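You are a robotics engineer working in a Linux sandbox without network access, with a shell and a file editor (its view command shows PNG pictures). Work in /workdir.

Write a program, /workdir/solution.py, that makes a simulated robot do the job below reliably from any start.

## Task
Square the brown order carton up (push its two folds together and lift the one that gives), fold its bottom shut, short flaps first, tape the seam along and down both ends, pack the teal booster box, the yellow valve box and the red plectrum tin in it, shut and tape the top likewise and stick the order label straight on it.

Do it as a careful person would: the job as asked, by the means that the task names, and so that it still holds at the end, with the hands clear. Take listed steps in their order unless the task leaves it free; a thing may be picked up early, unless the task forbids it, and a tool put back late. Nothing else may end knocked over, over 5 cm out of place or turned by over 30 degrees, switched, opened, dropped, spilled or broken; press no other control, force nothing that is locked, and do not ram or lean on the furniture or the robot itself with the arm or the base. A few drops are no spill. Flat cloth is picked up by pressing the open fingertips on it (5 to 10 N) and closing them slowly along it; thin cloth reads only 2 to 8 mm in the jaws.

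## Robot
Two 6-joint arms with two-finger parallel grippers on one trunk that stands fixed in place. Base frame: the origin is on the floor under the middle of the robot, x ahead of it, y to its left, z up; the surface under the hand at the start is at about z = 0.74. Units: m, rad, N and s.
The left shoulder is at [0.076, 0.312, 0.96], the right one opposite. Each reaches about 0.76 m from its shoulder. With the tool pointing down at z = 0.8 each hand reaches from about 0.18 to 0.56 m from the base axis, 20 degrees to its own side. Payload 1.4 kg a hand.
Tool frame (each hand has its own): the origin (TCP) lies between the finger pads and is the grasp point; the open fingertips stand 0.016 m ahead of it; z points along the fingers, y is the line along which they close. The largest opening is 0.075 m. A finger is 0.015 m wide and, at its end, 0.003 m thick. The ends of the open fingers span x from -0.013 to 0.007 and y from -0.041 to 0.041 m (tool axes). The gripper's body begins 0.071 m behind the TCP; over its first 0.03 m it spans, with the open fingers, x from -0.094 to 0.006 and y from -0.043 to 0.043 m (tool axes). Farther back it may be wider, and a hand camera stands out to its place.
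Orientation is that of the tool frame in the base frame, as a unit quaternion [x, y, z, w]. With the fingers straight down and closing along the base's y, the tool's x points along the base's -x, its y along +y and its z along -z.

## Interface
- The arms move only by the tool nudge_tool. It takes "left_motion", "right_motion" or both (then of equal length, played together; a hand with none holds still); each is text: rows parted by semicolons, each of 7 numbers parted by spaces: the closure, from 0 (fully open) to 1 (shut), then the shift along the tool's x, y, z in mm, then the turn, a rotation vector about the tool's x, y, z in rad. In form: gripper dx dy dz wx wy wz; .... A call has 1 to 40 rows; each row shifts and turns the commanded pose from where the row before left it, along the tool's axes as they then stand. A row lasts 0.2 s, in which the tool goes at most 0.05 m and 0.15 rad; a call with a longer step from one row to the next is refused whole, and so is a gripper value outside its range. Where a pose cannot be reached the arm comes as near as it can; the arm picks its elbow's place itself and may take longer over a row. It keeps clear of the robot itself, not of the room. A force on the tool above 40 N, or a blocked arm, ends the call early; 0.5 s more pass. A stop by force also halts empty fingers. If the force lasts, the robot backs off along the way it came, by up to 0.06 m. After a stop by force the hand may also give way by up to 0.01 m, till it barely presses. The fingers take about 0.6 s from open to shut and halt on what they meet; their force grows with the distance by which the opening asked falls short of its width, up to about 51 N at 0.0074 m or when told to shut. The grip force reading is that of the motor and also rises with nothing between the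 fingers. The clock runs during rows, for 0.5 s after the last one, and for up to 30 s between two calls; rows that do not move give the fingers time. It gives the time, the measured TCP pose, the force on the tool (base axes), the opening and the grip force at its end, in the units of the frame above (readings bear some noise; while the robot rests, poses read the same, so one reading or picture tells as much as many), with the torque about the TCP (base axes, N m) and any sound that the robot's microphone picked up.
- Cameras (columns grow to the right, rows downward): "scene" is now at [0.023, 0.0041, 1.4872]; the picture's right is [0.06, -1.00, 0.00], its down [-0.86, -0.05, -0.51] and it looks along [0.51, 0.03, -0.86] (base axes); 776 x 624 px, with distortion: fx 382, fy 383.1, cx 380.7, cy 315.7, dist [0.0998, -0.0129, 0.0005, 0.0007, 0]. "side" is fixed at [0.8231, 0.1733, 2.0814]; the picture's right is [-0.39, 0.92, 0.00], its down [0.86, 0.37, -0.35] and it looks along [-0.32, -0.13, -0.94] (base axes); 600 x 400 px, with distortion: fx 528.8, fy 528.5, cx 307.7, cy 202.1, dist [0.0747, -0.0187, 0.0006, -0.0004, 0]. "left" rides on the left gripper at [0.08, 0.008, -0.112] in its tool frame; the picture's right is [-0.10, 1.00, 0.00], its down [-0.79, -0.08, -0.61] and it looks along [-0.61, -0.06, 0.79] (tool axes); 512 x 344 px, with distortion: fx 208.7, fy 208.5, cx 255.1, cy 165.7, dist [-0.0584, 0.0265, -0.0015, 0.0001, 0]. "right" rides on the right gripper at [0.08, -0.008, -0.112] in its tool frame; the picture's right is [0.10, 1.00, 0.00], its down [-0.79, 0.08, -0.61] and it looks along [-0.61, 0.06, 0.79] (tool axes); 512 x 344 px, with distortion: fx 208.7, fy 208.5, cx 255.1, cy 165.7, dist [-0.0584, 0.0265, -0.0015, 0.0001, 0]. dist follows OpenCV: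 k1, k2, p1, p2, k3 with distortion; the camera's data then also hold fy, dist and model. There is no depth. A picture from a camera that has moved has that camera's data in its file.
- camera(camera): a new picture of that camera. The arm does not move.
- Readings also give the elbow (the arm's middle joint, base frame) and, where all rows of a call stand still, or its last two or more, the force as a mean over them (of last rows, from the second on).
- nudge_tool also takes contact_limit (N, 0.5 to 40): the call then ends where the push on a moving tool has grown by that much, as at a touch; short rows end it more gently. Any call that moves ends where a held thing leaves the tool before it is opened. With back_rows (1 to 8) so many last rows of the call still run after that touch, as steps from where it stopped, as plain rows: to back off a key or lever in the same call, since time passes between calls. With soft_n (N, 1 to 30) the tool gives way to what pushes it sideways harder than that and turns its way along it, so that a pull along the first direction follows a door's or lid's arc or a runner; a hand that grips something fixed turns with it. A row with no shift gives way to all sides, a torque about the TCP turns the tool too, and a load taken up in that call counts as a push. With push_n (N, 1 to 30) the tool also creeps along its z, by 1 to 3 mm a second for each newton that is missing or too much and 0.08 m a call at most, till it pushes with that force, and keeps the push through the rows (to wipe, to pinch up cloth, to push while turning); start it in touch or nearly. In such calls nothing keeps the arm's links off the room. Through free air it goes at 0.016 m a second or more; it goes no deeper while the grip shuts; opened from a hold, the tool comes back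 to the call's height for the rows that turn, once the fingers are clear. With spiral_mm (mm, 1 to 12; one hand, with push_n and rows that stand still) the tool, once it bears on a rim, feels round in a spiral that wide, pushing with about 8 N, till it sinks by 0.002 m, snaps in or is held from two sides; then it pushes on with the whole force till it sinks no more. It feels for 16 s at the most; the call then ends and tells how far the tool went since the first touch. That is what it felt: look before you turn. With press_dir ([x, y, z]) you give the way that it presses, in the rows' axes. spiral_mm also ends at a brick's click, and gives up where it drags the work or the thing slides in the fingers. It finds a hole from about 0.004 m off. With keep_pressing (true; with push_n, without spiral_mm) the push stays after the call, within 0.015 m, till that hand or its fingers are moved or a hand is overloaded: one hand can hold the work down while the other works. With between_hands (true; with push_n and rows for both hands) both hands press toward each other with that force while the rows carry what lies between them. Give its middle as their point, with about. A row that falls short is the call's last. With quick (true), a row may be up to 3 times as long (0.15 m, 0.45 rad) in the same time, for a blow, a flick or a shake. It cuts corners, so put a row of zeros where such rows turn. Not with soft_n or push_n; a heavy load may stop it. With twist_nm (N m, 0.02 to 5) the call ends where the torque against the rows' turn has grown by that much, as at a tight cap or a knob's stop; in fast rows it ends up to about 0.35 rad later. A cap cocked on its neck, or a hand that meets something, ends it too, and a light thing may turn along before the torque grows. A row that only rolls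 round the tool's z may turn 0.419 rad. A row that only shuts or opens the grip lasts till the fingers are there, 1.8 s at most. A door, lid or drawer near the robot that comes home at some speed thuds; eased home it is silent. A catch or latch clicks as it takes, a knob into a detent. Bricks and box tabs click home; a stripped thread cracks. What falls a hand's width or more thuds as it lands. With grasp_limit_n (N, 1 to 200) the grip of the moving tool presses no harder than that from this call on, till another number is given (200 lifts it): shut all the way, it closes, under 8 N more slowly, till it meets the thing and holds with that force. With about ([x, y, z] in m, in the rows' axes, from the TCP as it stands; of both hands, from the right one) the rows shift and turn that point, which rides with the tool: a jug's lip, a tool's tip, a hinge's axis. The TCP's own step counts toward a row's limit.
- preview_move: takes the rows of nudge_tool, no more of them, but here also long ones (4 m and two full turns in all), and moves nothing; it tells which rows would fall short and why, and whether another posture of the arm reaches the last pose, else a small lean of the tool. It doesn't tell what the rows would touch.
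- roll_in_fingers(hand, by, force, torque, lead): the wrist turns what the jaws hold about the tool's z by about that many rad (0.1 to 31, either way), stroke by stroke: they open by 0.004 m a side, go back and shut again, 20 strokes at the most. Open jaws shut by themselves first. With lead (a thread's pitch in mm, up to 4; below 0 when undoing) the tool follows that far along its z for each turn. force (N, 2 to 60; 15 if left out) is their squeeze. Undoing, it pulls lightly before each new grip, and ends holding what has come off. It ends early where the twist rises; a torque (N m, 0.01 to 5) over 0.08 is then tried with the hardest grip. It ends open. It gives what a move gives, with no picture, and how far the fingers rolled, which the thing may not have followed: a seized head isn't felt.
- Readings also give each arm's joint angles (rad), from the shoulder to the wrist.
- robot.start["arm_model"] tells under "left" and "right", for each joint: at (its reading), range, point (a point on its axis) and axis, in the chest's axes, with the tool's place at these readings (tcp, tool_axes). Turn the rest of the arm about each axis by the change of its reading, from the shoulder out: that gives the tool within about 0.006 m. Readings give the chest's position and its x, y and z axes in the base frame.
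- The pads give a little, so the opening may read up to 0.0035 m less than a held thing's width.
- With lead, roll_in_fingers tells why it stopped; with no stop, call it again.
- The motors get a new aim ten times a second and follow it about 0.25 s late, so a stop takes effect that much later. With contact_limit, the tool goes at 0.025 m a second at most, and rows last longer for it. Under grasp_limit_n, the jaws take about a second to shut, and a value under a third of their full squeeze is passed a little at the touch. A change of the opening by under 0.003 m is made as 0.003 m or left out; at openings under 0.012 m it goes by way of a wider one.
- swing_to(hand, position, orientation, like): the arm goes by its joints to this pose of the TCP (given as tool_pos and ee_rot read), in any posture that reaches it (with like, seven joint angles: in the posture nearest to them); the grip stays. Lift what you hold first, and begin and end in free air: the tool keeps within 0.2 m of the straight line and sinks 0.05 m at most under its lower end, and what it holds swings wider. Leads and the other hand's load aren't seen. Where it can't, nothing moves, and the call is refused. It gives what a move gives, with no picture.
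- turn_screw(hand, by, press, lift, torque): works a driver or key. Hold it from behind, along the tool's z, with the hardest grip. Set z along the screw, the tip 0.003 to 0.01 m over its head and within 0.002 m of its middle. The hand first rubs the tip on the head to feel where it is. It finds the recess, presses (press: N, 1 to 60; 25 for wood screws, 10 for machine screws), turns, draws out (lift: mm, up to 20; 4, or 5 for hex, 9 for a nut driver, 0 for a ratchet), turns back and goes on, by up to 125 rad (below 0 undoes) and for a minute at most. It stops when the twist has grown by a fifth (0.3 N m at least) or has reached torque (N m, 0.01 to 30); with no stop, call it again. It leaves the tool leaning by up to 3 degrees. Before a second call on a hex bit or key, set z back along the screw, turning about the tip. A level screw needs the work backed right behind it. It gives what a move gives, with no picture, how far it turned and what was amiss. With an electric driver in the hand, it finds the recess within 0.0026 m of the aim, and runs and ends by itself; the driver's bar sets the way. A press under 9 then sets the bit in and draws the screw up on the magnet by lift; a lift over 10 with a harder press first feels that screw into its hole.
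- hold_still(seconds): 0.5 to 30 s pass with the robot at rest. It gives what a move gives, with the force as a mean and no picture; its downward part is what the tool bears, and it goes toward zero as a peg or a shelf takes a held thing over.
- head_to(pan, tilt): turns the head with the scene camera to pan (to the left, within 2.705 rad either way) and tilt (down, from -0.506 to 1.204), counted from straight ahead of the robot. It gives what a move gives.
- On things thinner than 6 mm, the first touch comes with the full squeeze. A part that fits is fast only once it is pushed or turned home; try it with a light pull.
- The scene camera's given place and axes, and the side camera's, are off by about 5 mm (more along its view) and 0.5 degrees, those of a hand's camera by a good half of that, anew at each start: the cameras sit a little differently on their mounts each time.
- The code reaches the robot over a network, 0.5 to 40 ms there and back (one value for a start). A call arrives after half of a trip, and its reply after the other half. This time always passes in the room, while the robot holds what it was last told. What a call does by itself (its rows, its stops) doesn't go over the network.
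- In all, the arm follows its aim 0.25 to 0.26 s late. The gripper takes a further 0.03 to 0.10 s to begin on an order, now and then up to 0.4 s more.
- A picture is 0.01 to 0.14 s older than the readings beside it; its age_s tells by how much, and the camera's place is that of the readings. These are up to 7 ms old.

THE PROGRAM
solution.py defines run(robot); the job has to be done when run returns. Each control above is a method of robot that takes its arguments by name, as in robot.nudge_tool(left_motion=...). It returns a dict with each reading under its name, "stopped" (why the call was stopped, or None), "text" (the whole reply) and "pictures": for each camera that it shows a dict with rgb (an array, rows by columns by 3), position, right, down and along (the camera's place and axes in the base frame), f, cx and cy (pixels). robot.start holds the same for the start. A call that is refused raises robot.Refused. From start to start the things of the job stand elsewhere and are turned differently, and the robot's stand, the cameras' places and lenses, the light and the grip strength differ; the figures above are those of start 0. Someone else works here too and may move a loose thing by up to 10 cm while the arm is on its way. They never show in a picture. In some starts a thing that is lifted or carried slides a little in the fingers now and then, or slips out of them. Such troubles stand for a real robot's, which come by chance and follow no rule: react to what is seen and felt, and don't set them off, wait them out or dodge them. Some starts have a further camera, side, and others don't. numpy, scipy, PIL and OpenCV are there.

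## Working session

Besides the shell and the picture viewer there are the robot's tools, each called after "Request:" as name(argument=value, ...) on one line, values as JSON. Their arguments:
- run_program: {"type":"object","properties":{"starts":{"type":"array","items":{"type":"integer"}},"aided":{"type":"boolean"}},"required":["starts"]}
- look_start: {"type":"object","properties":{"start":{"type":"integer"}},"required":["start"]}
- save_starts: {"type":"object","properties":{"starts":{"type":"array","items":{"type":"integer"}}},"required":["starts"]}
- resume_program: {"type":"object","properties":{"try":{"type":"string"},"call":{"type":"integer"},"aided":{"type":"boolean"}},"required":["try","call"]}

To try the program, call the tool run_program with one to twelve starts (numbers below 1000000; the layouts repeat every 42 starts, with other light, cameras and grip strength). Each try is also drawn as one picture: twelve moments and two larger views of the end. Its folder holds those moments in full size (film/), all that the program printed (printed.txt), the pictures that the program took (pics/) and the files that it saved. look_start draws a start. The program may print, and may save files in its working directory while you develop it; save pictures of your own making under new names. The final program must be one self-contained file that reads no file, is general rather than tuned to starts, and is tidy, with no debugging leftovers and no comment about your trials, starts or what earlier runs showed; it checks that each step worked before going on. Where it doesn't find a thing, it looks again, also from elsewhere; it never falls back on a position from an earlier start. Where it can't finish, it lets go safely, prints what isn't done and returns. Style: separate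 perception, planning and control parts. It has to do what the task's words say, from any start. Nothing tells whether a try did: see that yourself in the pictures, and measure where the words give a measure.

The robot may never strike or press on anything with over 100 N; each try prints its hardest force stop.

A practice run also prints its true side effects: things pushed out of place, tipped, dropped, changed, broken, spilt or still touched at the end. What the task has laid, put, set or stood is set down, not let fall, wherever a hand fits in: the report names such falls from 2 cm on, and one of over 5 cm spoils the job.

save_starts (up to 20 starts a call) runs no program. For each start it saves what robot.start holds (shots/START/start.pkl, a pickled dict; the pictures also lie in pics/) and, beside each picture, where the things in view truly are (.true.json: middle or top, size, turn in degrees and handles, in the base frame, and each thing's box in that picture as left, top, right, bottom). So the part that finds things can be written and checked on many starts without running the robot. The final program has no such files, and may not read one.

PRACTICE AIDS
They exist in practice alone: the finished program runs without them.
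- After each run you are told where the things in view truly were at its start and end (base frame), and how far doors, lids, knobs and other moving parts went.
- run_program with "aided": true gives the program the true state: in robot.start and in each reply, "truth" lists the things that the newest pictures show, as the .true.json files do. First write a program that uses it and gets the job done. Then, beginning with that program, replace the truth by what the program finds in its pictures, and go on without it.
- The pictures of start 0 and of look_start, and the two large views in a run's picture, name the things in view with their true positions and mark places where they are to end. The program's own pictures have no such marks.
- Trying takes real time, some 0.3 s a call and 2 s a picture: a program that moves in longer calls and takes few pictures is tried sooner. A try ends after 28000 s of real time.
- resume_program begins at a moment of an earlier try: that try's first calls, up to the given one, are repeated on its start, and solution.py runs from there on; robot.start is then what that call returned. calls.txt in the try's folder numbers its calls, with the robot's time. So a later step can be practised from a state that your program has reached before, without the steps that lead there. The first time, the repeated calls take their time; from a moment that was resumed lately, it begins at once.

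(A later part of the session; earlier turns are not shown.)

```bash
cd /workdir; rm -rf dev_090; cp -r dev dev_090; cat dev/steps.py
```

```text
# ======================================================================================
# Control
# ======================================================================================
class Job:
    """Each step looks, plans, acts and checks its result. One that fails its check is begun anew."""
    TRIES = 6

    def __init__(self, robot):
        self.arms = Arms(robot)
        self.eyes = Eyes(robot, self.arms)
        self.room = self.spot = self.landing = self.crosswise = self.parking = None
        self.carton = self.flaps = self.gun = self.gun_home = self.gun_grip = None
        self.level, self.lifted, self.unyielding, self.jammed, self.peeled = BOTTOM_UP, set(), [], False, False
        self.crease, self.squeeze = -0.0005, 23                      # where (m, upward) and how hard (N) the right fold is pushed

    def steps(self):
        def shutting(end):
            return [('folding the short flaps of the ' + end, self.fold_short_flaps),
                    ('folding the long flaps of the ' + end, self.fold_long_flaps), ('taping the ' + end, self.tape)]

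        return [('finding the things', self.survey), ('squaring the carton up', self.square_up),
                ('standing the carton on end', self.stand_up), *shutting('bottom'), ('turning the carton over', self.turn_over),
                *[('packing the ' + name, functools.partial(self.pack, name)) for name in Packing.PLACES], *shutting('top'),
                ('putting the tape gun back', self.put_gun_back), ('sticking the label on', self.stick_label)]

    def attempt(self, step):
        for tries_left in reversed(range(self.TRIES)):
            try:
                return step()
            except Failed as trouble:
                say('RETRY', self.arms.state['t'], trouble)
                self.let_go()
                if not tries_left:
                    raise

    def let_go(self):
        """Lifts both hands clear from wherever they are, and lays the gun down if it is still held."""
        arms = self.arms
        arms.relax()
        if self.gun_grip is not None and arms.width('right') < 0.012:
            self.gun_grip, arms.load['right'] = None, NO_LOAD
        free = HANDS if self.gun_grip is None else ('left',)
        with contextlib.suppress(Failed):
            arms.opening.update({h: min(JAWS, arms.width(h) + 0.015) for h in free})
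            arms.move(rest=3, **{h: arms.pose(h) for h in HANDS})
        for hand in HANDS:
            with contextlib.suppress(Failed):
                T, point = arms.pose(hand), NAIL if hand in free else at(inv(self.gun_grip), ROLLER)
                above = shifted(T, max(0.0, CLEAR - at(T, point)[2]) * Z)
                arms.move(step=0.02, **{hand: pose(above[:3, 3], eased(hand, above[:3, 3], T[:3, :3], ZERO))})
        with contextlib.suppress(Failed):
            self.withdraw(*free)
            if self.gun_grip is not None:
                self.park_gun()

    def withdraw(self, *hands):
        self.arms.relax()
        unsure = set(self.arms.unsure)
        self.arms.swing(**{h: resting(h) for h in hands or HANDS})
        for hand in hands or HANDS:
            if hand in unsure or not near(self.arms.pose(hand), resting(hand), 0.012, 4):
                say('lost aim', hand, apart(self.arms.pose(hand), resting(hand)))
                self.arms.find_aim(hand)
                self.arms.unsure -= unsure & {hand}

    def approach_carton(self, **goals):
        check(self.arms.swing(**goals), 'the hands cannot get to the carton')
        check(not self.eyes.carton_has_moved(), 'the carton was moved')

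    def look_at_carton(self, expected=None):
        self.carton, self.flaps = self.eyes.carton(self.level, yaw_of(self.carton if expected is None else expected))

    def survey(self):
        self.withdraw()
        self.eyes.calibrate_head()
        self.gun_home = self.gun = self.eyes.gun()
        self.room = self.eyes.room(self.gun).plus(at(self.eyes.label(), FEEDER_OUTLINE))
        for hand in HANDS:
            with contextlib.suppress(Failed):
                self.attempt(functools.partial(self.calibrate, hand))
        self.spot = plan_work_spot(self.crowded_room())
        self.landing = plan_crosswise(self.crowded_room(), self.spot, leeway_to_stand_up)
        self.crosswise = plan_crosswise(self.crowded_room(), self.spot, leeway_at_short_flaps)
        self.parking = plan_parking(self.room, self.gun_home, self.spot)
        say('spot', *[v for C in (self.spot, self.landing, self.crosswise) for v in (C[:2, 3], yaw_of(C))])

    def calibrate(self, hand):
        """The hand looks at the flat carton from all sides, which tells how its arm's readings are off."""
        before, sights = self.eyes.tube()[0], []
        for posture in SIGHTING:
            self.arms.swing(**{hand: forward(hand, posture)})
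            self.arms.wait(0.5)
            sights.append(self.eyes.sight(hand))
        self.withdraw(hand)
        check(near(self.eyes.tube()[0], before, 0.004, 1.5), 'the carton was moved')
        self.arms.correct(hand, self.eyes.misreading(hand, sights))

    def crowded_room(self):
        return self.room.plus(at(self.gun, GUN_OUTLINE))

    # ---------------------------------------------------------------- setting the carton up
    def drag(self, drag):
        arms = self.arms
        arms.opening.update(left=0, right=0)
        self.approach_carton(**drag.goals(0, up=0.07))
        arms.both([drag.goals(0, up=0.012)], step=0.02)
        arms.both([drag.goals(0, press=2), drag.goals(0, drag.press)], step=0.008)
        arms.both([drag.goals(done, drag.press, drag.pull) for done in np.linspace(0, 1, 7)], step=0.01, rest=1)
        arms.both([drag.goals(1, press=3), drag.goals(1, up=0.01), drag.goals(1, up=0.07)], step=0.02)
        self.withdraw()

    def straighten_blank(self):
        for _ in range(3):
            target = plan_blank_spot(self.crowded_room(), self.carton)
            if near(self.carton, target, 0.008, 3):
                return
            self.drag(drag_blank(self.carton, target))
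            self.carton, _ = self.eyes.tube()

    def push_folds(self, plan, stages, rise):
        """Tells how far apart the two hands end."""
        for angle, force in stages:
            self.arms.opening['right'] = plan.opening(angle)
            self.arms.both([plan.push(angle, force, rise)], step=0.008, rest=1)
            peek(angle)
        return np.linalg.norm(self.arms.tip('right', plan.pad(angle)) - self.arms.tip('left', plan.STOP))

    def meet_right_fold(self, plan):
        """Feels the table, and brings the fingertip to the fold at the height of its crease. Tells how much too high it is read."""
        arms = self.arms
        arms.move(left=plan.stop(press=1, back=0.014), right=plan.beside(2, plan.AWAY, -0.008, press=2.5), step=0.008, rest=1)
        rise = aim = arms.miss('right', plan.pad(0))[2] + self.crease
        arms.move(left=plan.stop(3, 4), right=plan.beside(2, plan.AWAY, aim), step=0.008)
        for _ in range(5):
            arms.move(right=[plan.beside(2, 0.016, aim), plan.beside(2, 0, aim)], step=0.004, rest=1)
            too_high = arms.miss('right', plan.pad(0))[2] + aim - rise
            say('too high', too_high)
            if abs(too_high) < 0.0013:
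                break
            aim -= 0.8 * too_high
        return rise

    def raise_tube(self, plan, angle):
        """Pushes the folds together and lifts the right one. Pushed too high, the fingertip slips over the fold;
        pushed too low, the carton does not give."""
        arms = self.arms
        arms.opening.update(left=0, right=plan.opening(angle))
        self.approach_carton(left=plan.stop(back=0.014, up=0.09), right=plan.beside(angle, plan.AWAY, 0.09))
        arms.move(left=plan.stop(back=0.014, up=0.015), right=plan.beside(angle, plan.AWAY, 0.012), step=0.02)
        if angle > plan.FLAT:
            arms.move(left=[plan.stop(press=1, back=0.014), plan.stop(3, 4)], right=plan.beside(angle, 0.02, -0.004), step=0.008)
            self.push_folds(plan, [(angle, 3)] + [stage for stage in plan.give + plan.RAISE if stage[0] > angle], -0.004)
            return
        rise = self.meet_right_fold(plan)
        for stage in plan.START:
            span = self.push_folds(plan, [stage], rise)
            if span < 0.335:
                say('rise', rise, 'span', span)
                self.crease -= 0.002
                raise Failed('the fingertip slipped over the fold')
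        shrunk = span - self.push_folds(plan, plan.give, rise)
        say('rise', rise, 'span', span, 'shrunk', shrunk)
        if shrunk < 0.005:
            self.push_folds(plan, plan.START[::-1], rise)
            arms.move(left=[plan.stop(2, 2), plan.stop(back=0.012, up=0.004)],
                      right=[plan.beside(2, 0.004, rise), plan.beside(2, 0.018, rise)], step=0.01)
            self.crease, self.squeeze = self.crease + 0.0015, 26
            raise Failed('the flat carton does not open')
        self.push_folds(plan, plan.RAISE, rise)

    def square_up(self):
        arms = self.arms
        self.carton, angle = self.eyes.tube()
        if angle <= Squaring.FLAT:
            self.straighten_blank()
        plan = Squaring(self.carton, self.squeeze)
        self.raise_tube(plan, min(angle, 75))
        arms.move(left=plan.stop(3, 4), right=plan.straddle(90, press=2), step=0.008)
        peek('straddle')
        shift = plan_shift(self.crowded_room(), self.carton, self.spot)
        if shift:
            say('shift', shift)
            arms.move(left=plan.stop(2, up=0.015), step=0.01)
            plan = Squaring(self.carton @ pose(shift * X), self.squeeze)
            arms.move(left=plan.stop(4, up=0.015), right=plan.straddle(90), step=0.01)
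        arms.move(right=plan.straddle(95, press=6), step=0.01)
        arms.move(left=[plan.stop(back=0.02, up=0.025), plan.stop(back=0.14, up=0.2)])
        arms.move(right=[plan.straddle(angle, press=5) for angle in (110, 125, 135)], step=0.01)
        peek('over')
        arms.wait(9)
        arms.move(right=[plan.straddle(angle, torque=0.1).shifted(0.012 * Z) for angle in (125, 110, 95)], step=0.01)
        arms.shift(right=0.05 * (Z + plan.along), step=0.02)
        self.withdraw()
        self.carton, angle = self.eyes.tube()
        check(angle > 78, 'the carton did not stay square')

    def stand_up(self):
        arms = self.arms
        if self.eyes.carton_stands():
            return self.look_at_carton(self.landing)
        self.carton, _ = self.eyes.tube()
        tube, end = self.carton, shifted(self.landing, 0.01 * X)
        before = shifted(standing_up(tube, end, 0, -0.012, 35), -0.038 * tube[:3, 1])
        arms.opening['right'] = JAWS
        self.approach_carton(right=shifted(before, 0.06 * Z))
        arms.move(right=[before, standing_up(tube, end, 0, -0.012)], step=0.015)
        arms.opening['right'] = 0
        arms.move(right=standing_up(tube, end, 0, 0), step=0.004, rest=2)
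        say('width', arms.width('right'))
        peek('pinch', 'right')
        check(arms.width('right') > PINCHED, 'the hand missed the flap')
        arms.move(right=[standing_up(tube, end, done, 0.015) for done in np.linspace(0.1, 1, 10)], step=0.025, spin=0.1)
        arms.move(right=standing_up(tube, end, 1, -0.004), step=0.008)
        arms.jaws(right=0.04)
        arms.shift(right=0.055 * Z, step=0.015)
        self.withdraw('right')
        self.look_at_carton(self.landing)

    def turn_carton(self, target, *within):
        """By a long flap. What a small move is seen to miss is allowed for in the next."""
        arms, lift, aim = self.arms, 0.003 * Z * (self.level == BOTTOM_UP), target
        self.look_at_carton()
        for _ in range(4):
            if near(self.carton, target, *within):
                return
            small = near(self.carton, target, 0.04, 15)
            hand, way = plan_turning(self.carton, aim, self.level)
            say('turning', hand, inv(self.carton)[1, :3] @ (way[0][:3, 3] - self.carton[:3, 3]), way[0][2, 2])
            arms.opening[hand] = 0.05
            self.approach_carton(**{hand: shifted(way[0], 0.08 * Z)})
            arms.move(step=0.015, **{hand: way[0]})
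            arms.jaws(rest=2, **{hand: 0})
            check(arms.width(hand) > PINCHED, 'the hand missed the flap')
            arms.move(step=0.02, spin=0.08, **{hand: [shifted(T, lift) for T in way]})
            arms.strive(rounds=2, **{hand: way[-1]})
            peek('turned')
            arms.relax()
            arms.jaws(**{hand: 0.05})
            arms.shift(**{hand: 0.08 * Z})
            self.withdraw(hand)
            self.look_at_carton(target)
            if small and near(self.carton, target, 0.04, 15):
                aim = target @ inv(self.carton) @ aim
        check(near(self.carton, target, 0.04, 12), 'the carton could not be brought to its place')

    def slide_carton(self, target, *within):
        """Between two fingertips on its long walls."""
        arms = self.arms
        self.look_at_carton()
        for _ in range(3):
            if near(self.carton, target, *within):
                return
            plan = LongFlap(self.carton, self.level, 'right', 90)
            arms.opening.update(plan.openings)
            self.approach_carton(**plan.clear())
            self.feel_walls(plan)
            for done in np.linspace(0, 1, 2 + steps_between(self.carton, target, 0.02, 0.1))[1:]:
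                plan.C = blend(self.carton, target, done)
                arms.both([plan.walls(4)], step=0.008)
            arms.both([plan.walls(off=0.02), plan.clear()], step=0.015)
            self.withdraw()
            self.look_at_carton(target)
        check(near(self.carton, target, 0.04, 12), 'the carton could not be brought to its place')

    # ---------------------------------------------------------------- shutting an end
    def fold_short_flaps(self):
        arms = self.arms
        self.turn_carton(self.crosswise, 0.03, 9)
        plan, standing = ShortFlaps(self.carton, self.level), self.unyielding or [h for h in HANDS if self.flaps['ends'][h] < 45]
        arms.opening.update(left=0.04, right=0.04)
        self.approach_carton(**plan.clear())
        if len(standing) == 1:
            fold = functools.partial(plan.one, *standing)
            arms.both([fold(0, off=0.025)], step=0.02)
            arms.both([fold(0, 1), fold(0, 3), fold(25, 3.5), fold(50, 3.5), fold(85, 4)], step=0.008, rest=2)
            peek(standing)
            arms.both([fold(60, off=0.005), fold(25, off=0.02), fold(0, off=0.025)], step=0.02)
        arms.both([plan.both(0, off=0.03)])
        arms.both([plan.both(0, 3), plan.both(25, 3)], step=0.008)
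        peek('started')
        arms.both([plan.both(50, 3), plan.both(75, 3), plan.both(100, 5), plan.both(140, 6)], step=0.01)
        peek('deep')
        arms.wait(8)
        arms.both([plan.both(90, off=0.005), plan.both(70, off=0.05)], step=0.015)
        arms.move(**plan.clear())
< truncated lines 289-324 >
...force in plan.PUSHES:
            arms.both([plan.goals(angle, force, shift=shift)], step=0.008, rest=1)
            shift = arms.miss(plan.other) @ plan.inward[hand]
            fpeek(angle, plan)
            if np.linalg.norm(arms.miss(hand)) > 0.025:
                arms.both([*plan.way_out(0, shift), plan.clear()], step=0.015)
                self.jammed = True
                raise Failed('a long flap is stuck')
        self.jammed = False
        arms.wait(9)
        arms.both(plan.way_out(90, shift), step=0.015)
        arms.move(**plan.clear())
        self.withdraw()

    # ---------------------------------------------------------------- the tape gun
    def take_gun(self, grip):
        arms = self.arms
        check(near(self.eyes.gun(), self.gun, 0.015, 7), 'the tape gun was moved')
        arms.opening['right'] = 0.06
        arms.swing(right=shifted(self.gun @ grip, 0.09 * Z))
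        seen = self.eyes.gun_at_hand(self.gun)
        check(near(seen, self.gun, 0.035, 15), 'the tape gun was moved')
        arms.move(right=[shifted(seen @ grip, 0.04 * Z), seen @ grip], step=0.02, rest=1)
        arms.jaws(right=0, rest=2)
        say('width', arms.width('right'))
        check(0.018 < arms.width('right') < 0.028, 'the hand missed the tape gun')
        self.gun_grip, arms.load['right'] = grip, (GUN_WEIGHT, at(inv(grip), GUN_BALANCE))

    def lay_gun(self, target):
        arms, tool = self.arms, target @ self.gun_grip
        arms.move(right=shifted(tool, 0.025 * Z), step=0.02, spin=0.08)
        arms.move(right=tool, step=0.008)
        self.gun, self.gun_grip, arms.load['right'] = target, None, NO_LOAD
        arms.move(right=tool, rest=1)
        arms.jaws(right=0.06)
        arms.shift(right=0.1 * Z)
        self.withdraw('right')
        self.gun = self.eyes.gun()

    def move_gun(self, target):
        self.take_gun(plan_carrying(self.room, self.gun, target))
        self.arms.move(right=shifted(self.arms.goal['right'].T, 0.025 * Z), step=0.015)
        self.lay_gun(target)

    def park_gun(self):
        self.arms.swing(right=shifted(self.parking @ self.gun_grip, self.level * Z), step=0.025)
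        self.lay_gun(self.parking)

    def put_gun_back(self):
        self.gun = self.eyes.gun()
        self.move_gun(self.gun_home)
        check(near(self.gun, self.gun_home, 0.03, 15), 'the tape gun is not back in its place')

    def roll(self, lane, *stages):
        """Moves the roller on, steers it back towards the seam, and tells its s and z."""
        self.arms.move(right=[lane.gun(*stage) for stage in stages], step=0.008, spin=0.05, rest=1)
        s, z, aside = lane.roller(self.arms.pose('right'))
        lane.drift = np.clip(lane.drift + 0.5 * aside, -0.015, 0.015)
        gpeek('%.3f %.3f' % stages[-1][:2], lane)
        check(abs(s - stages[-1][0]) < 0.04, 'the tape gun is stuck')
        return s, z

    def tape_far_end(self, lane):
        """Up the wall and over the rim. The roller must not leave the card for long, so it feels its way over."""
        start = 0.009 - lane.tail                                    # the roller sinks as it is pressed on
        lane.sag = start - self.roll(lane, (-lane.WALL - 0.025, 0.0, 3), (-lane.WALL - 0.025, start, 3))[1]
        s, _ = self.roll(lane, (-lane.WALL - 0.015, start, 3), (-lane.WALL, start, 2, 2), (-lane.WALL, start, 2, 6))
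        lane.ahead, lane.sag = s + lane.WALL - 6 * lane.FLEX, 0.0
        say('ahead', lane.ahead)
        self.roll(lane, (-lane.WALL, 0.02 - lane.tail, 2, 6, 1))
        self.arms.sounds.clear()
        self.roll(lane, (-lane.WALL, -0.014, 2, 5, 1))
        for z in np.arange(-0.004, 0.045, 0.003):
            s, height = self.roll(lane, (-lane.WALL + np.clip(0.6 * z, 0, 0.01), z, 2, 1.6))
            if s > -END + 0.007:
                break
        s = min(s, -END + 0.009)
        self.roll(lane, (s + 0.002, height, 3, 0.4, -3), (s + 0.012, lane.TOP, 4, 0, -5))
        self.roll(lane, (-0.035, lane.TOP, 8, 0, -6))

    def feel_top(self, lane):
        """The gun is not quite where it is read. Touching the carton beside the seam tells its height."""
        self.arms.move(right=[lane.gun(-0.085, z, 3, 0, up, 0.06) for z, up in ((0.04, 0), (0.022, 0))], step=0.015)
        self.arms.move(right=lane.gun(-0.085, lane.TOP - 0.006, 3, 0, -4, 0.06), step=0.006, rest=2)
        gpeek('top', lane)
        lane.higher = lane.roller(self.arms.pose('right'))[1] - lane.TOP
        say('higher', lane.higher)
        self.arms.move(right=[lane.gun(-0.085, 0.04, 3, aside=0.06), lane.gun(-0.15, 0.04, 3)], step=0.015, rest=2)

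    def sight_gun(self, lane, shape, z):
        """With the roller's height known, the head sees where the gun is. That changes as it leans."""
        tool = self.arms.pose('right')
        lane.grip = inv(self.eyes.held_gun(tool @ inv(lane.grip), shape, lane.place(0, z)[2])) @ tool
        lane.ahead = lane.higher = 0.0

    def tape_near_end(self, lane):
        """Over the rim, leaning so that the blade stays clear, and down the wall."""
        self.roll(lane, (0.005, lane.TOP, 24, 0, -6))
        self.roll(lane, (0.035, lane.TOP, 38, 0, -6))
        self.roll(lane, (0.06, lane.TOP, 48, 0, -6))
        with contextlib.suppress(Failed):
            self.sight_gun(lane, TAPE_ROLL, lane.TOP - 0.002)
        self.roll(lane, (0.075, lane.TOP, 49, 0, -6))
        _, z = self.roll(lane, (0.09, lane.TOP, 49, 0, -5))
        lane.higher += z - lane.TOP + 2 * lane.FLEX
        for ahead in np.arange(0.1, END + 0.04, 0.005):
            s, z = self.roll(lane, (ahead, lane.TOP, 50, 0, -4))
            if z < 0:
                break
        lane.ahead += s - lane.WALL
        self.roll(lane, (lane.WALL, -0.005, 53, -1, -1.5), (lane.WALL, -0.012, 54, -4.5, -1))
        lane.sag = -0.03 - self.roll(lane, (lane.WALL, -0.03, 54, -5.5, -1))[1]
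        self.roll(lane, (lane.WALL, -lane.tail - 0.004, 54, -5.5, -1))

    def cut_tape(self, lane):
        """Raising the gun brings its blade against the tape."""
        self.arms.sounds.clear()
        for lean in (44, 37, 30, 22):
            self.roll(lane, (lane.WALL, -lane.tail - 0.003, lean, -4))
            if 'snap' in self.arms.sounds:
                break
        self.arms.move(right=lane.gun(lane.WALL + 0.025, -lane.tail, 32), step=0.012)

    def tape(self):
        arms, self.gun = self.arms, self.eyes.gun()
        if not near(self.gun, self.parking, 0.015, 7):
            self.move_gun(self.parking)
        self.slide_carton(self.spot, 0.022, 4)
        self.take_gun(TAPING)
        lane = Lane(self.carton, self.level)
        arms.move(right=shifted(arms.goal['right'].T, (self.level + 0.03) * Z), step=0.02)
        arms.opening['left'] = 0.065
        self.approach_carton(left=lane.over_both_flaps(0.08), right=lane.gun(-0.16, 0.03, 20, aside=0.12), step=0.025)
        arms.move(left=[lane.over_both_flaps(0.035, 4), lane.over_both_flaps(0.015, 10), lane.over_both_flaps(0, 16)], step=0.008)
        self.feel_top(lane)
        self.sight_gun(lane, GUN, lane.roller(arms.pose('right'))[1])
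        self.tape_far_end(lane)
        taken = 'rip' in arms.sounds
        arms.move(left=[lane.over_both_flaps(0, 8), lane.over_both_flaps(0.015), lane.over_both_flaps(0.025, aside=-0.03)], step=0.01)
        arms.opening['left'] = 0
        arms.move(left=[lane.over_both_flaps(0.03, aside=-0.11), lane.beside_the_tape(0.03)])
        arms.move(left=[lane.beside_the_tape(0.005), lane.beside_the_tape(0, 18)], step=0.01)
        self.tape_near_end(lane)
        whole = taken and 'snap' not in arms.sounds
        self.cut_tape(lane)
        arms.move(left=[lane.beside_the_tape(0), lane.beside_the_tape(0.04), lane.beside_the_tape(0.07).shifted(-0.08 * lane.across)], step=0.02)
        self.withdraw('left')
        arms.move(right=[lane.gun(lane.WALL + 0.025, 0.05, 25), lane.gun(-0.03, 0.06, 25, aside=0.13)], step=0.02)
        self.park_gun()
        self.look_at_carton()
        check(whole, 'the tape tore')
        check(self.eyes.seam_is_taped(self.carton, self.level), 'the tape does not cover the seam')

    # ---------------------------------------------------------------- turning over and packing
    def turn_over(self):
        arms = self.arms
        self.carton, quarters = self.eyes.overturning_carton(yaw_of(self.carton))
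        if quarters == 0:
            self.slide_carton(self.spot, 0.035, 10)
        if quarters != 2:
            plan = Flip(self.carton, quarters)
            arms.opening.update(left=0, right=0)
            self.approach_carton(**plan.clear(plan.middle[0]))
            arms.both([plan.walls(off=0.04)], step=0.02)
            self.feel_walls(plan)
            arms.both([plan.walls(off=0.008), plan.clasp(*plan.stages[0], off=0.008)], step=0.01)
            for stage in plan.stages:
                arms.both([plan.clasp(*stage, 4.5)], step=0.008, rest=1)
                flpeek(stage, plan)
            arms.both([plan.clasp(*plan.stages[-1], off=0.025)], step=0.012)
            arms.both([plan.clear(0)])
            self.withdraw()
            self.carton, quarters = self.eyes.overturning_carton(yaw_of(self.carton))
            check(quarters == 2, 'the carton did not swing right round')
        self.level = UPRIGHT
        self.look_at_carton()

    def plan_item(self, name):
        """Makes room for the left hand beside the item. None if the item is no longer outside the carton."""
        self.look_at_carton()
        try:
            item = self.eyes.item(name, self.gun, *[self.carton] * (name in self.lifted))
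        except Failed:
            if name in self.lifted:
                return None
            raise
        self.turn_carton(plan_packing(self.crowded_room(), name, item, self.carton).C, 0.012, 5)
        return plan_packing(self.room, name, self.eyes.item(name, self.gun), self.carton, movable=False)

    def pack(self, name):
        arms, plan = self.arms, self.plan_item(name)
        if plan is None:
            return
        arms.opening['left'] = min(JAWS, plan.size[1] + 0.028)
        arms.swing(left=plan.raised(Room.FURNITURE + 0.03))
        arms.move(left=shifted(plan.pick, 0.06 * Z), step=0.02, rest=1)
        seen = self.eyes.item_at_hand(name, plan.item)
        check(near(seen, plan.item, 0.025, 12), 'the %s was moved' % name)
        plan.item = plan.item if near(seen, plan.item, 0.012, 5) else seen
        way = plan.way_in()
        arms.move(left=[shifted(plan.pick, 0.035 * Z), plan.pick], step=0.012, rest=1)
        arms.jaws(left=0, rest=2)
        width = arms.width('left')
        say(name, 'width', width, 'tilt', plan.tilt, plan.manner, arms.miss('left'))
        check(abs(width - plan.size[1:]).min() < 0.007, 'the hand missed the ' + name)
        self.lifted.add(name)
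        arms.load['left'] = (1.0, plan.held[:3, 3])
        try:
            arms.move(left=shifted(plan.pick, 0.06 * Z), step=0.015)
            arms.move(left=plan.raised(way[0][2, 3]))
            self.approach_carton(left=way[0])
            arms.move(left=way[1:3], step=0.02)
            arms.move(left=way[3:], step=0.01, rest=1)
            peek('down')
            check(np.linalg.norm(arms.miss('left')) < 0.038, 'the %s does not go down' % name)
        except Failed:
            if arms.width('left') > width - 0.01:
                self.take_back(plan, way[0][2, 3])
            raise
        finally:
            arms.load['left'] = NO_LOAD
        arms.jaws(left=width + 0.012, rest=2)
        arms.move(left=way[-2:1:-1], step=0.02, rest=1)
        inside = self.eyes.item_is_inside(name, self.carton)
        ipeek()
        arms.move(left=way[1::-1], step=0.02)
        self.withdraw('left')
        check(inside, 'the %s is not in the carton' % name)

    def take_back(self, plan, height):
        """Sets the held item down where it came from."""
        T = self.arms.pose('left')
        self.arms.move(left=shifted(T, (height - T[2, 3]) * Z), step=0.02)
        self.arms.swing(left=plan.raised(height))
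        self.arms.move(left=[shifted(plan.pick, 0.05 * Z), plan.pick], step=0.015)

    # ---------------------------------------------------------------- the label
    def plan_label(self):
        """Makes room for the right hand between the carton and the feeder. The carton turns less than the fingertips do."""
        for most in (4, 12, 12):
            plan = plan_labelling(self.crowded_room(), self.eyes.label(), self.carton)
            say('plan', plan.C[:2, 3], yaw_of(plan.C), plan.roll, plan.swivel, plan.cost())
            if plan.C is self.carton:
                return plan
            beyond = np.clip(yaw_of(plan.C) - yaw_of(self.carton), -most, most)
            self.drag(drag_shut_carton(self.carton, plan.C @ pose(ZERO, turn(Z, beyond))))
            self.look_at_carton(plan.C)
        return plan_labelling(self.crowded_room(), self.eyes.label(), self.carton, movable=False)

    def peel_label(self, plan):
        arms, way = self.arms, plan.way_to_pinch()
        arms.opening['right'] = 0.046
        arms.swing(right=way[0])
        check(near(self.eyes.label_at_hand(plan.label), plan.label, 0.025, 12), 'the label was moved')
        arms.strive(right=way[1], rounds=2)
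        plan.label = pose(self.eyes.label_at_hand(plan.label)[:3, 3], plan.label[:3, :3])
        arms.strive(right=plan.pinch(), within=0.002, rounds=2)
        arms.jaws(right=0, rest=2)
        peek('pinch')
        say('width', arms.width('right'))
        arms.move(right=plan.peeling(), step=0.006)
        arms.relax()
        check(self.eyes.label_is_gone(plan.label), 'the hand missed the label')

    def hold_label(self, plan):
        self.arms.opening['left'] = 0
        self.arms.swing(left=plan.press(0.01, up=0.05))
        self.arms.move(left=[plan.press(0.01, up=0.01), plan.press(0.01, 6)], step=0.01, rest=1)

    def lay_label(self, plan):
        arms = self.arms
        arms.swing(right=plan.lay(42, 0.04), step=0.02)
        ipeek('right')
        ipeek('scene')
        arms.move(right=[plan.lay(slope) for slope in (42, 30, 18, 8, 4)], step=0.006, rest=1)
        self.hold_label(plan)
        arms.jaws(right=0.012, rest=2)
        arms.move(right=plan.way_out()[0], step=0.005)
        arms.move(right=plan.way_out()[1])
        self.withdraw('right')

    def stick_label(self):
        self.look_at_carton()
        if self.peeled:
            plan = Labelling(self.eyes.label_on(self.carton), self.carton)
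            self.hold_label(plan)
        else:
            plan = self.plan_label()
            self.peel_label(plan)
            self.peeled = True
            self.lay_label(plan)
        self.arms.move(left=[plan.press(along, 5) for along in (0.05, -0.055)], step=0.012, rest=1)
        self.arms.move(left=[plan.press(-0.055), plan.press(-0.055, up=0.07)])
        self.withdraw()
        ipeek('scene')
        self.look_at_carton()
        check(abs(yaw_of(self.eyes.label_on(self.carton))) < 10, 'the label is not straight')
```

```bash
cd /workdir; sed -n '/^13:/,$p' runs/090_start33/detail.txt | cut -c1-230 | head -70
```

```text
13:putting the tape gun back 1052.9 real 2366
   > gun_at_hand 1062.9 [ 478 -471  774] 44 err [-11   3   5] -1 1.0 1.0 0.917
   width 0.0218
   > gun 1077.6 [ 413 -391  769] 0 err [1 2 0] 0 0.999
14:sticking the label on 1077.6 real 2409
   plan [ 0.38 -0.04] -20.0 -1 0 0.0162
   > carton 1098.2 [393 -39] -23 93 93 90 90 err [3 1] -0.5 90 ft=90 sup 0.76
   plan [ 0.393 -0.039] -22.5311 -1 0 0.0854
   > label_at_hand 1107.0 [ 707 -226  825] -15 err [-5 -7 10] -2 0.992 0.991 0.992
   > label_at_hand 1109.3 [ 733 -225  810] -17 err [21 -6 -5] -4 0.46 0.456 0.454
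   pinch 1114.8 [0.366, -0.112, 0.792] 158.0 90 bb=90 bt=90 fb=90 ft=90 lb=90 lt=94 lw=87 miss [-5 -5  5] [-1  2  7] F [ 1  2 -6] [ 6 -1 -3]
   width 0.0077
   > label_is_gone 1120.4 True -0.217
      teal booster box [-130.   24.   34.] -8 5 [0.748, 0.799]
      yellow valve box [-155.  -45.   29.] -1 3 [0.748, 0.79]
      red plectrum tin [-42. -46.  21.] -3 3 [0.748, 0.774]
      order label [ 40. -34. 144.] 86 8 [0.869, 0.899]
      teal booster box [-130.   24.   34.] -8 5 [0.748, 0.799]
      yellow valve box [-155.  -45.   29.] -1 3 [0.748, 0.79]
      red plectrum tin [-42. -46.  21.] -3 3 [0.748, 0.774]
      order label [ 40. -34. 144.] 86 8 [0.869, 0.899]
      teal booster box [-134.   29.   27.] -6 3 [0.743, 0.791]
      yellow valve box [-157.  -42.   27.] 3 0 [0.747, 0.787]
      red plectrum tin [-45. -38.  18.] 2 0 [0.747, 0.769]
      order label [ 49. -29.  91.] -86 16 [0.815, 0.848]
   > carton 1162.4 [288   4] -25 93 93 90 90 err [ 5 -1] 0.3 90 bt=90 rt=90 sup 0.61
   > label_on FAILED the label on the carton is not to be seen [0.189, 0.148, 0.16, 0.263]
   RETRY 1162.4 the label on the carton is not to be seen
   > carton 1176.8 [288   3] -24 105 96 54 39 err [ 5 -3] 0.6 90 bt=90 ft=90 rt=90 sup 0.64
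   > label_on FAILED the label on the carton is not to be seen [0.176, 0.159, 0.193, 0.263]
   RETRY 1176.8 the label on the carton is not to be seen
   > carton 1188.9 [288   4] -24 93 93 90 90 err [ 5 -1] 0.7 90 bt=90 rt=90 sup 0.61
   > label_on FAILED the label on the carton is not to be seen [0.173, 0.138, 0.188, 0.261]
   RETRY 1188.9 the label on the carton is not to be seen
   > carton 1201.3 [288   4] -25 93 93 90 90 err [ 6 -1] 0.4 90 bt=90 rt=90 sup 0.61
   > label_on FAILED the label on the carton is not to be seen [0.172, 0.129, 0.148, 0.256]
   RETRY 1201.3 the label on the carton is not to be seen
   > carton 1214.1 [289   4] -25 93 93 90 90 err [ 5 -1] 0.4 90 bt=90 rt=90 sup 0.61
   > label_on FAILED the label on the carton is not to be seen [0.169, 0.142, 0.178, 0.206]
   RETRY 1214.1 the label on the carton is not to be seen
   > carton 1227.7 [288   5] -25 93 93 90 90 err [ 6 -1] 0.3 90 bt=90 rt=90 sup 0.63
   > label_on FAILED the label on the carton is not to be seen [0.153, 0.111, 0.157, 0.186]
   RETRY 1227.7 the label on the carton is not to be seen
FAILED 14:sticking the label on the label on the carton is not to be seen
```

View /workdir/runs/090_start33/film.png

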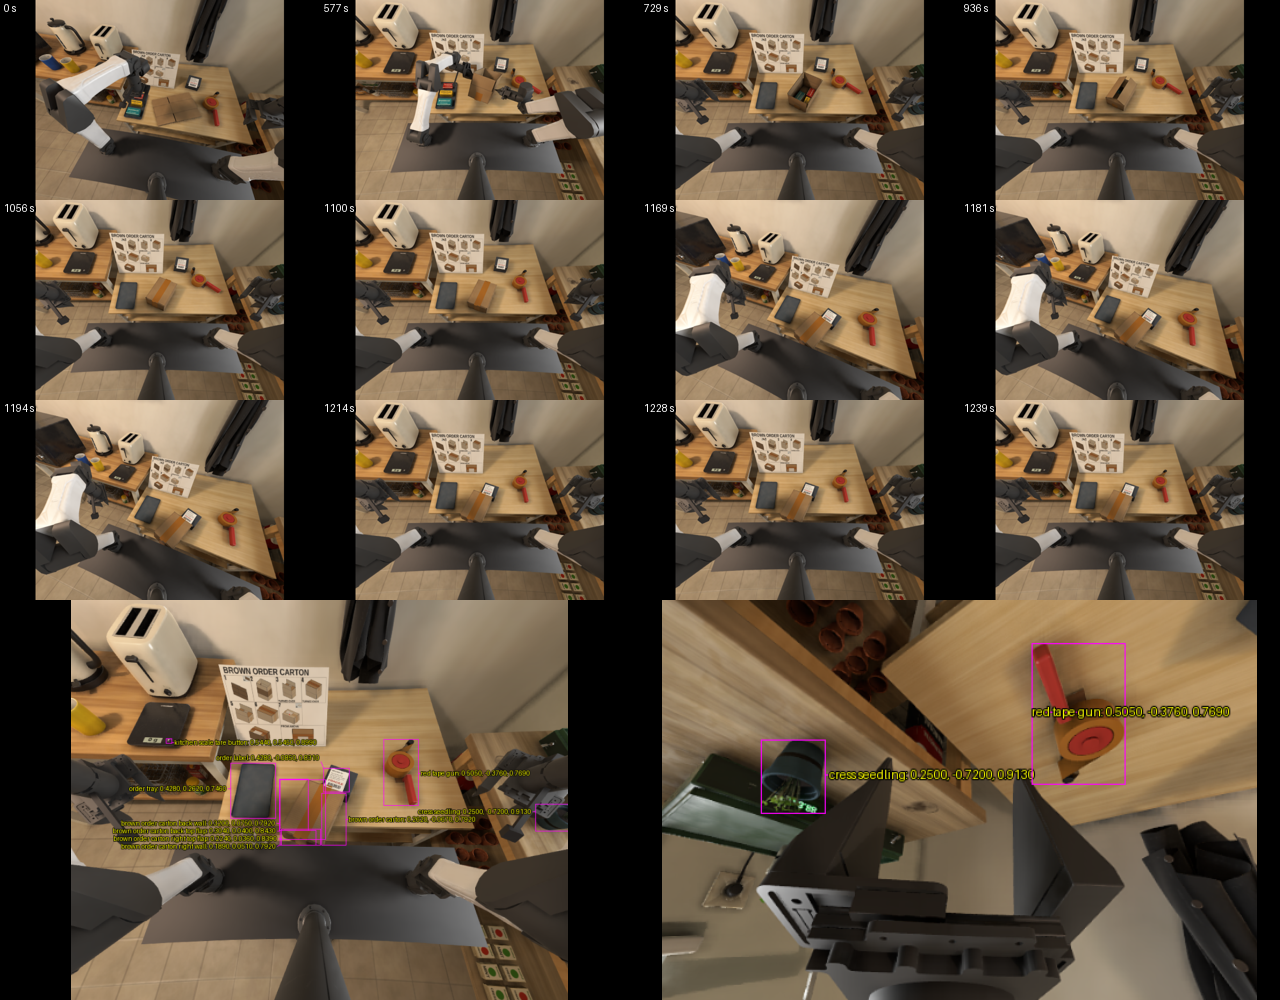

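```bash
cd /workdir; cat dev/eyes.py; cat tmp/t22.py | head -30; for r in runs/086_start* runs/090_start*; do echo $r $(grep -A3 'label_at_hand' $r/detail.txt | grep -E 'label_at_hand|width' | sed -E 's/.*err//' | tr '\n' '|'); done
```

```text
class Eyes:
    """Takes pictures and finds the things in them."""
    TILT = 1.13

    def __init__(self, robot, arms):
        self.robot, self.arms = robot, arms
        self.mounts, self.last = dict.fromkeys(('scene', 'side', *HANDS), np.eye(4)), None

    def _shot(self, camera):
        return self.robot.camera(camera=camera)['pictures'][camera]

    def _head(self, pan=0.0, tilt=TILT):
        self.robot.head_to(pan=pan, tilt=tilt)

    def look(self, camera='scene', cover=()):
        arms, shot = self.arms, self._shot(camera)
        if camera in HANDS:
            tool = arms.pose(camera)
            return Picture(shot, self.mounts[camera], hand_cover(tool, arms.width(camera)), tool @ inv(arms.reading(camera)))
        return Picture(shot, self.mounts[camera], [*cover, *(part for h in HANDS for part in arm_cover(h, arms.pose(h), arms.width(h)))])

    def _views(self, cover):
        yield self.look(cover=cover)
        for pan in (0.35, -0.35):
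            self._head(pan, 0.95)
            picture = self.look(cover=cover)
            self._head()
            yield picture
        with contextlib.suppress(self.robot.Refused, KeyError):
            yield self.look('side', cover)

    def _find(self, what, finder, cover=()):
        """Looks again, and from elsewhere, for as long as the finder fails."""
        for picture in self._views(cover):
            with contextlib.suppress(Failed):
                return finder(picture)
        raise Failed('the %s is not to be seen' % what)

    def _at_hand(self, hand, finder, expected, doubt):
        """A thing before a hand: where it is expected, or wherever it has been moved to."""
        picture = self.look(hand)
        found = finder(picture, [around(expected, 0.018, 9), around(expected, 0.12, 45)], doubt)
        return finder(picture, [around(found, 0.018, 9)], doubt)

    def calibrate_head(self):
        self._head()
        self.mounts['scene'] = find_mount(Picture(self._shot('scene')))

    def sight(self, hand):
        """A hand camera's picture with the pose that it is read to have."""
        reading = self.arms.reading(hand)
        return Picture(self._shot(hand), cover=hand_cover(reading, self.arms.width(hand))), reading

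    def misreading(self, hand, sights):
        """From that hand's sights of the carton as it was last found."""
        numbers, mount, support = find_misreading(hand, sights, self.last.shape.placed(self.last.pose))
        note(support, numbers[:6].round(1), (numbers[6:] * 1000).round(), (mount[:3, 3] * 1000).round())
        check(support > 0.55, 'the pictures of the %s hand do not agree' % hand)
        self.mounts[hand] = mount
        return Misreading(hand, numbers)

    def room(self, gun):
        """The tray with the items may stand right at the table's left edge."""
        picture = self.look()
        edge, left = find_table_edge(picture), max(self.item(name, gun)[1, 3] for name in ITEMS) + 0.065
        return Room(edge, find_clutter(picture, edge), left, find_table_end(picture, edge, gun[1, 3] - 0.07))

    # ---------------------------------------------------------------- the carton
    def _carton(self, finder, yaw):
        def sure(picture):
            found = finder(picture, (yaw - 32, yaw + 33, 8))
            if found.support < 0.62:
                found = best_sighting([found, finder(picture, (yaw - 88, yaw + 89, 8))])
            check(found.support > 0.55, 'no carton fits')
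            return found

        self.last = self._find('carton', sure)
        return self.last

    def tube(self):
        """The lying carton's pose, and the angle that it is opened to."""
        found = self._carton(find_tube, -90)
        return found.pose, found.angles

    def carton(self, level, yaw):
        """The standing carton's pose, and the angles of its upper flaps."""
        found = self._carton(lambda picture, yaws: find_carton(picture, level, yaws), yaw)
        return found.pose, {'ends': dict(zip(HANDS, found.angles[:2])), 'flanks': dict(zip(HANDS, found.angles[2:]))}

    def carton_stands(self):
        picture, yaws = self.look(), (-138, -41, 8)
        return find_carton(picture, BOTTOM_UP, yaws, [OPEN]).evidence > find_tube(picture, yaws).evidence

    def overturning_carton(self, yaw):
        """Its pose, and the quarter turns that it has made: 0, 2, or 1 or -1 on its end. Open at the top it has the
        same outline as bottom up, but shows no tape."""
        def finder(picture, yaws):
            shut = find_carton(picture, BOTTOM_UP, yaws, [SHUT])
            taped = taped_part(picture, shut.pose, along_the_seam(BOTTOM_UP), 0.27) > 0.85
            level = shut._replace(angles=0) if taped else find_carton(picture, UPRIGHT, yaws, [OPEN])._replace(angles=2)
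            on_end = find_carton_on_end(picture, yaws)
            note(level.evidence, level.support, on_end.evidence, on_end.support)
            return best_sighting([level, on_end])

        found = self._carton(finder, yaw)
        return found.pose, round(found.angles)

    def carton_has_moved(self):
        """Since it was last found, as far as the arms let it be seen."""
        picture, (T, shape, *_) = self.look(), self.last
        found = picture.search([(card_likeness(picture), shape.surface(0.035))], TABLE, *around(T, 0.11, 30))
        with contextlib.suppress(Failed):
            found = picture.adjust(shape, found, (0.01, 0.01, 0.0005, 0.1, 0.1, 4))
        note(*apart(found, T), *picture.judge(shape.placed(found)), *picture.judge(shape.placed(T)))
        return not near(found, T, 0.012, 5) and picture.judge(shape.placed(found))[0] > picture.judge(shape.placed(T))[0] + 10

    def seam_is_taped(self, C, level):
        """The head sees the top and the near end."""
        picture = self.look()
        return taped_part(picture, C, along_the_seam(level), 0.2) > 0.9 and tape_runs_down(picture, C, level)

    # ---------------------------------------------------------------- the tape gun
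    def gun(self):
        return self._find('tape gun', lambda picture: find_gun(picture, [(*ANYWHERE, (-180, 180, 10))], FROM_THE_HEAD))

    def gun_at_hand(self, expected):
        return self._at_hand('right', find_gun, expected, FROM_THE_HAND)

    def held_gun(self, expected, shape, level):
        """With its roller at this height."""
        picture, roller = Picture(self._shot('scene'), self.mounts['scene']), pose(at(expected, ROLLER))
        about_roller = inv(roller) @ expected
        roller[2, 3], shape = level, shape.placed(about_roller)
        found = picture.adjust(shape, roller, (0.006, 0.006, 0.0003, 1, 1, 1), picture.colour('red', 'orange'), (6, 4, 2.5, 1.5, 1, 0.7))
        note(picture.judge(shape.placed(found))[1])
        check(picture.judge(shape.placed(found))[1] > 0.4, 'the tape gun is not held as it should be')
        return found @ about_roller

    # ---------------------------------------------------------------- the items
    def item(self, name, gun, *carton):
        """Outside the carton. The gun is left out too, for its red."""
        cover = [at(gun, corners((-0.07, -0.03, -0.03), (0.19, 0.09, 0.03)))]
        cover += [at(C, corners((-END, -FLANK, 0), (END, FLANK, UPRIGHT + FLAP))) for C in carton]
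        return self._find(name, lambda picture: find_item(name, picture, [(*ANYWHERE, (-90, 90, 15))], FROM_THE_HEAD), cover)

    def item_at_hand(self, name, expected):
        """From so near, glare may whiten half of it."""
        return self._at_hand('left', functools.partial(find_item, name, least=-0.2), expected, ON_THE_TRAY)

    def item_is_inside(self, name, C):
        picture, cell = self.look('left'), 0.005
        floor = at(C, level_grid(np.arange(-0.1, 0.1, cell), np.arange(-0.065, 0.066, cell), 0.035))
        area = (picture.sample(picture.colour(name.split()[0]) * picture.free, floor) > 0).sum() * cell ** 2
        note(area / ITEMS[name][:2].prod())
        return area > 0.15 * ITEMS[name][:2].prod()

    # ---------------------------------------------------------------- the label
    def label(self):
        return self._find('order label', lambda picture: find_label(picture, [(*ANYWHERE, (-70, 71, 10))], FROM_THE_HEAD))

    def label_at_hand(self, expected):
        return self._at_hand('right', find_label, expected, FROM_THE_HAND)

    def label_is_gone(self, label):
        picture = self.look('right')
        note(picture.share([(picture.colour('white'), LABEL_SHAPE.surface(0.01))], label))
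        return picture.share([(picture.colour('white'), LABEL_SHAPE.surface(0.01))], label) < 0

    def label_on(self, C):
        """Its pose in the carton's frame."""
        level = TABLE + UPRIGHT + BOARD / 2
        return inv(C) @ self._find('label on the carton', lambda picture: find_coloured(
            picture, LABEL_SHAPE, LABEL_TOPS[:1], ('white',), level, [around(C, 0.07, 45)], FROM_THE_HEAD))
exec(open('/workdir/dev/vt.py').read())
def handpic(l):
    st=l['state']; h=l['cam']; R=pose(st[h+'_tool_pos'],Rotation.from_quat(st[h+'_ee_rot']).as_matrix())
    m=Misreading(h); m.angles,m.shift=l['misread'][h]; tool=m.true(R)
    return Picture(l['shot'],l['mount'],hand_cover(tool,st[h+'_width']),tool@inv(R))
if __name__=='__main__':
  res=collections.defaultdict(list)
  for l in itertools.chain(looks('085*'),looks('083*')):
    if l['what']!='item_at_hand': continue
    name=l['args'][0]; t=l['truth'].get(name)
    if not t: continue
    P=handpic(l); col=name.split()[0]; shape=block(ITEMS[name]); Tt=flat_pose(*t['centre'][:2],t['yaw'],t['centre'][2])
    T0=P.search([(P.colour(col),shape.surface(.014))],TRAY_LEVEL+ITEMS[name][2]/2,*around(l['args'][1],.12,45)); lk=P.colour(col,'white')
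    res[col,'head'].append(np.r_[at(inv(Tt),l['args'][1][:3,3])*1000,wrap(yaw_of(l['args'][1])-t['yaw'],180)])
    for tag,d in(('wide',FROM_THE_HAND),('z2',(.006,.006,.002,1.5,1.5,4)),('z1',(.006,.006,.001,1,1,4))):
        A=P.adjust(shape,T0,d,lk)
        for k,T in(('lk',A),('none',P.adjust(shape,T0,d)),('both',P.adjust(shape,A,d,None,(3,2,1,.7)))):
            res[col,tag+k].append(np.r_[at(inv(Tt),T[:3,3])*1000,wrap(yaw_of(T)-t['yaw'],180)])
  for k,v in sorted(res.items()): v=np.abs(v); print(k,len(v),'med',np.median(v,0).round(1),'max',np.sort(v,0)[-2].round(1),v.max(0).round(1))
runs/086_start0 [-2 2 0] 0 0.999 0.999| [-1 0 0] 0 0.854 0.853| width 0.0|
runs/086_start10 [-2 0 0] 0 0.991 0.992| [-3 1 -1] 0 0.762 0.764| width 0.0|
runs/086_start14 [0 1 2] 0 0.763 0.769| > label_at_hand FAILED the thing is not there [0.344]| [1 0 2] 0 0.781 0.785| > label_at_hand FAILED the thing is not there [0.327]| [0 0 2] 0 0.787 0.786| > label_at_hand FAILED the thing is not there [0.351]| [1 0 2] 0 0.755 0.757| > label_at_hand FAILED the thing is not there [0.346]| > label_at_hand FAILED the thing is not there [0.294]| [1 1 2] 1 0.784 0.785| > label_at_hand FAILED the thing is not there [0.297]|
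runs/086_start15 [-2 1 3] -1 0.998 0.998| [-1 0 1] -1 0.664 0.662| width 0.0004|
runs/086_start16 [ 0 -1 2] -1 1.0 1.0| [ 1 -1 1] -1 0.68 0.674| width 0.0002|
runs/086_start18 [-4 -5 4] -1 1.0 1.0| [-5 -4 2] -1 0.739 0.735| width 0.0|
runs/086_start19 [-1 0 0] 0 0.994 0.994| [-2 -1 0] 0 0.634 0.633| width 0.0001|
runs/086_start21 [ 3 -2 2] -1 0.999 0.999| [ 3 -1 0] -1 0.694 0.711| width 0.0|
runs/086_start22 [0 2 0] 0 0.985 0.985| [-1 2 -2] 0 0.481 0.487| width 0.0|
runs/086_start23 [-3 -1 3] -1 0.97 0.972| [-2 -2 1] -1 0.69 0.692| width 0.0001|
runs/086_start24
runs/086_start41
runs/090_start25 [-1 1 0] 0 0.997 0.997 0.997| [-1 3 -1] 0 0.742 0.745 0.742| width 0.0|
runs/090_start26 [-1 2 -1] 0 0.999 0.999 0.999| [-2 1 -2] 0 0.919 0.925 0.919| width 0.0|
runs/090_start27 [-2 1 0] -1 0.992 0.991 0.991| [-2 2 -1] -1 0.766 0.764 0.766| width 0.0|
runs/090_start29 [-2 -2 1] -1 0.998 0.998 0.997| width 0.0|
runs/090_start30 [-2 -1 2] -1 0.981 0.982 0.98| [ 0 -1 1] -1 0.715 0.711 0.712| width 0.0002|
runs/090_start32 [-5 -3 2] -1 0.99 0.99 0.989| [-4 -4 0] -1 0.713 0.717 0.723| width 0.0|
runs/090_start33 [-5 -7 10] -2 0.992 0.991 0.992| [21 -6 -5] -4 0.46 0.456 0.454| width 0.0077|
runs/090_start34 [1 2 3] 0 0.998 0.998 0.998| width 0.0003|
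runs/090_start35 [-1 0 1] 0 0.996 0.996 0.998| [-1 1 0] -1 0.647 0.647 0.65| width 0.0|
runs/090_start36 [0 0 1] 0 1.0 1.0 1.0| width 0.0|
runs/090_start37 [-1 -1 1] 0 0.997 0.997 0.997| [-2 -2 0] 0 0.722 0.724 0.724| width 0.0|
runs/090_start38 [ 0 -2 1] -1 0.951 0.948 0.947| [-1 -3 -1] -1 0.505 0.515 0.51| width 0.0|
```

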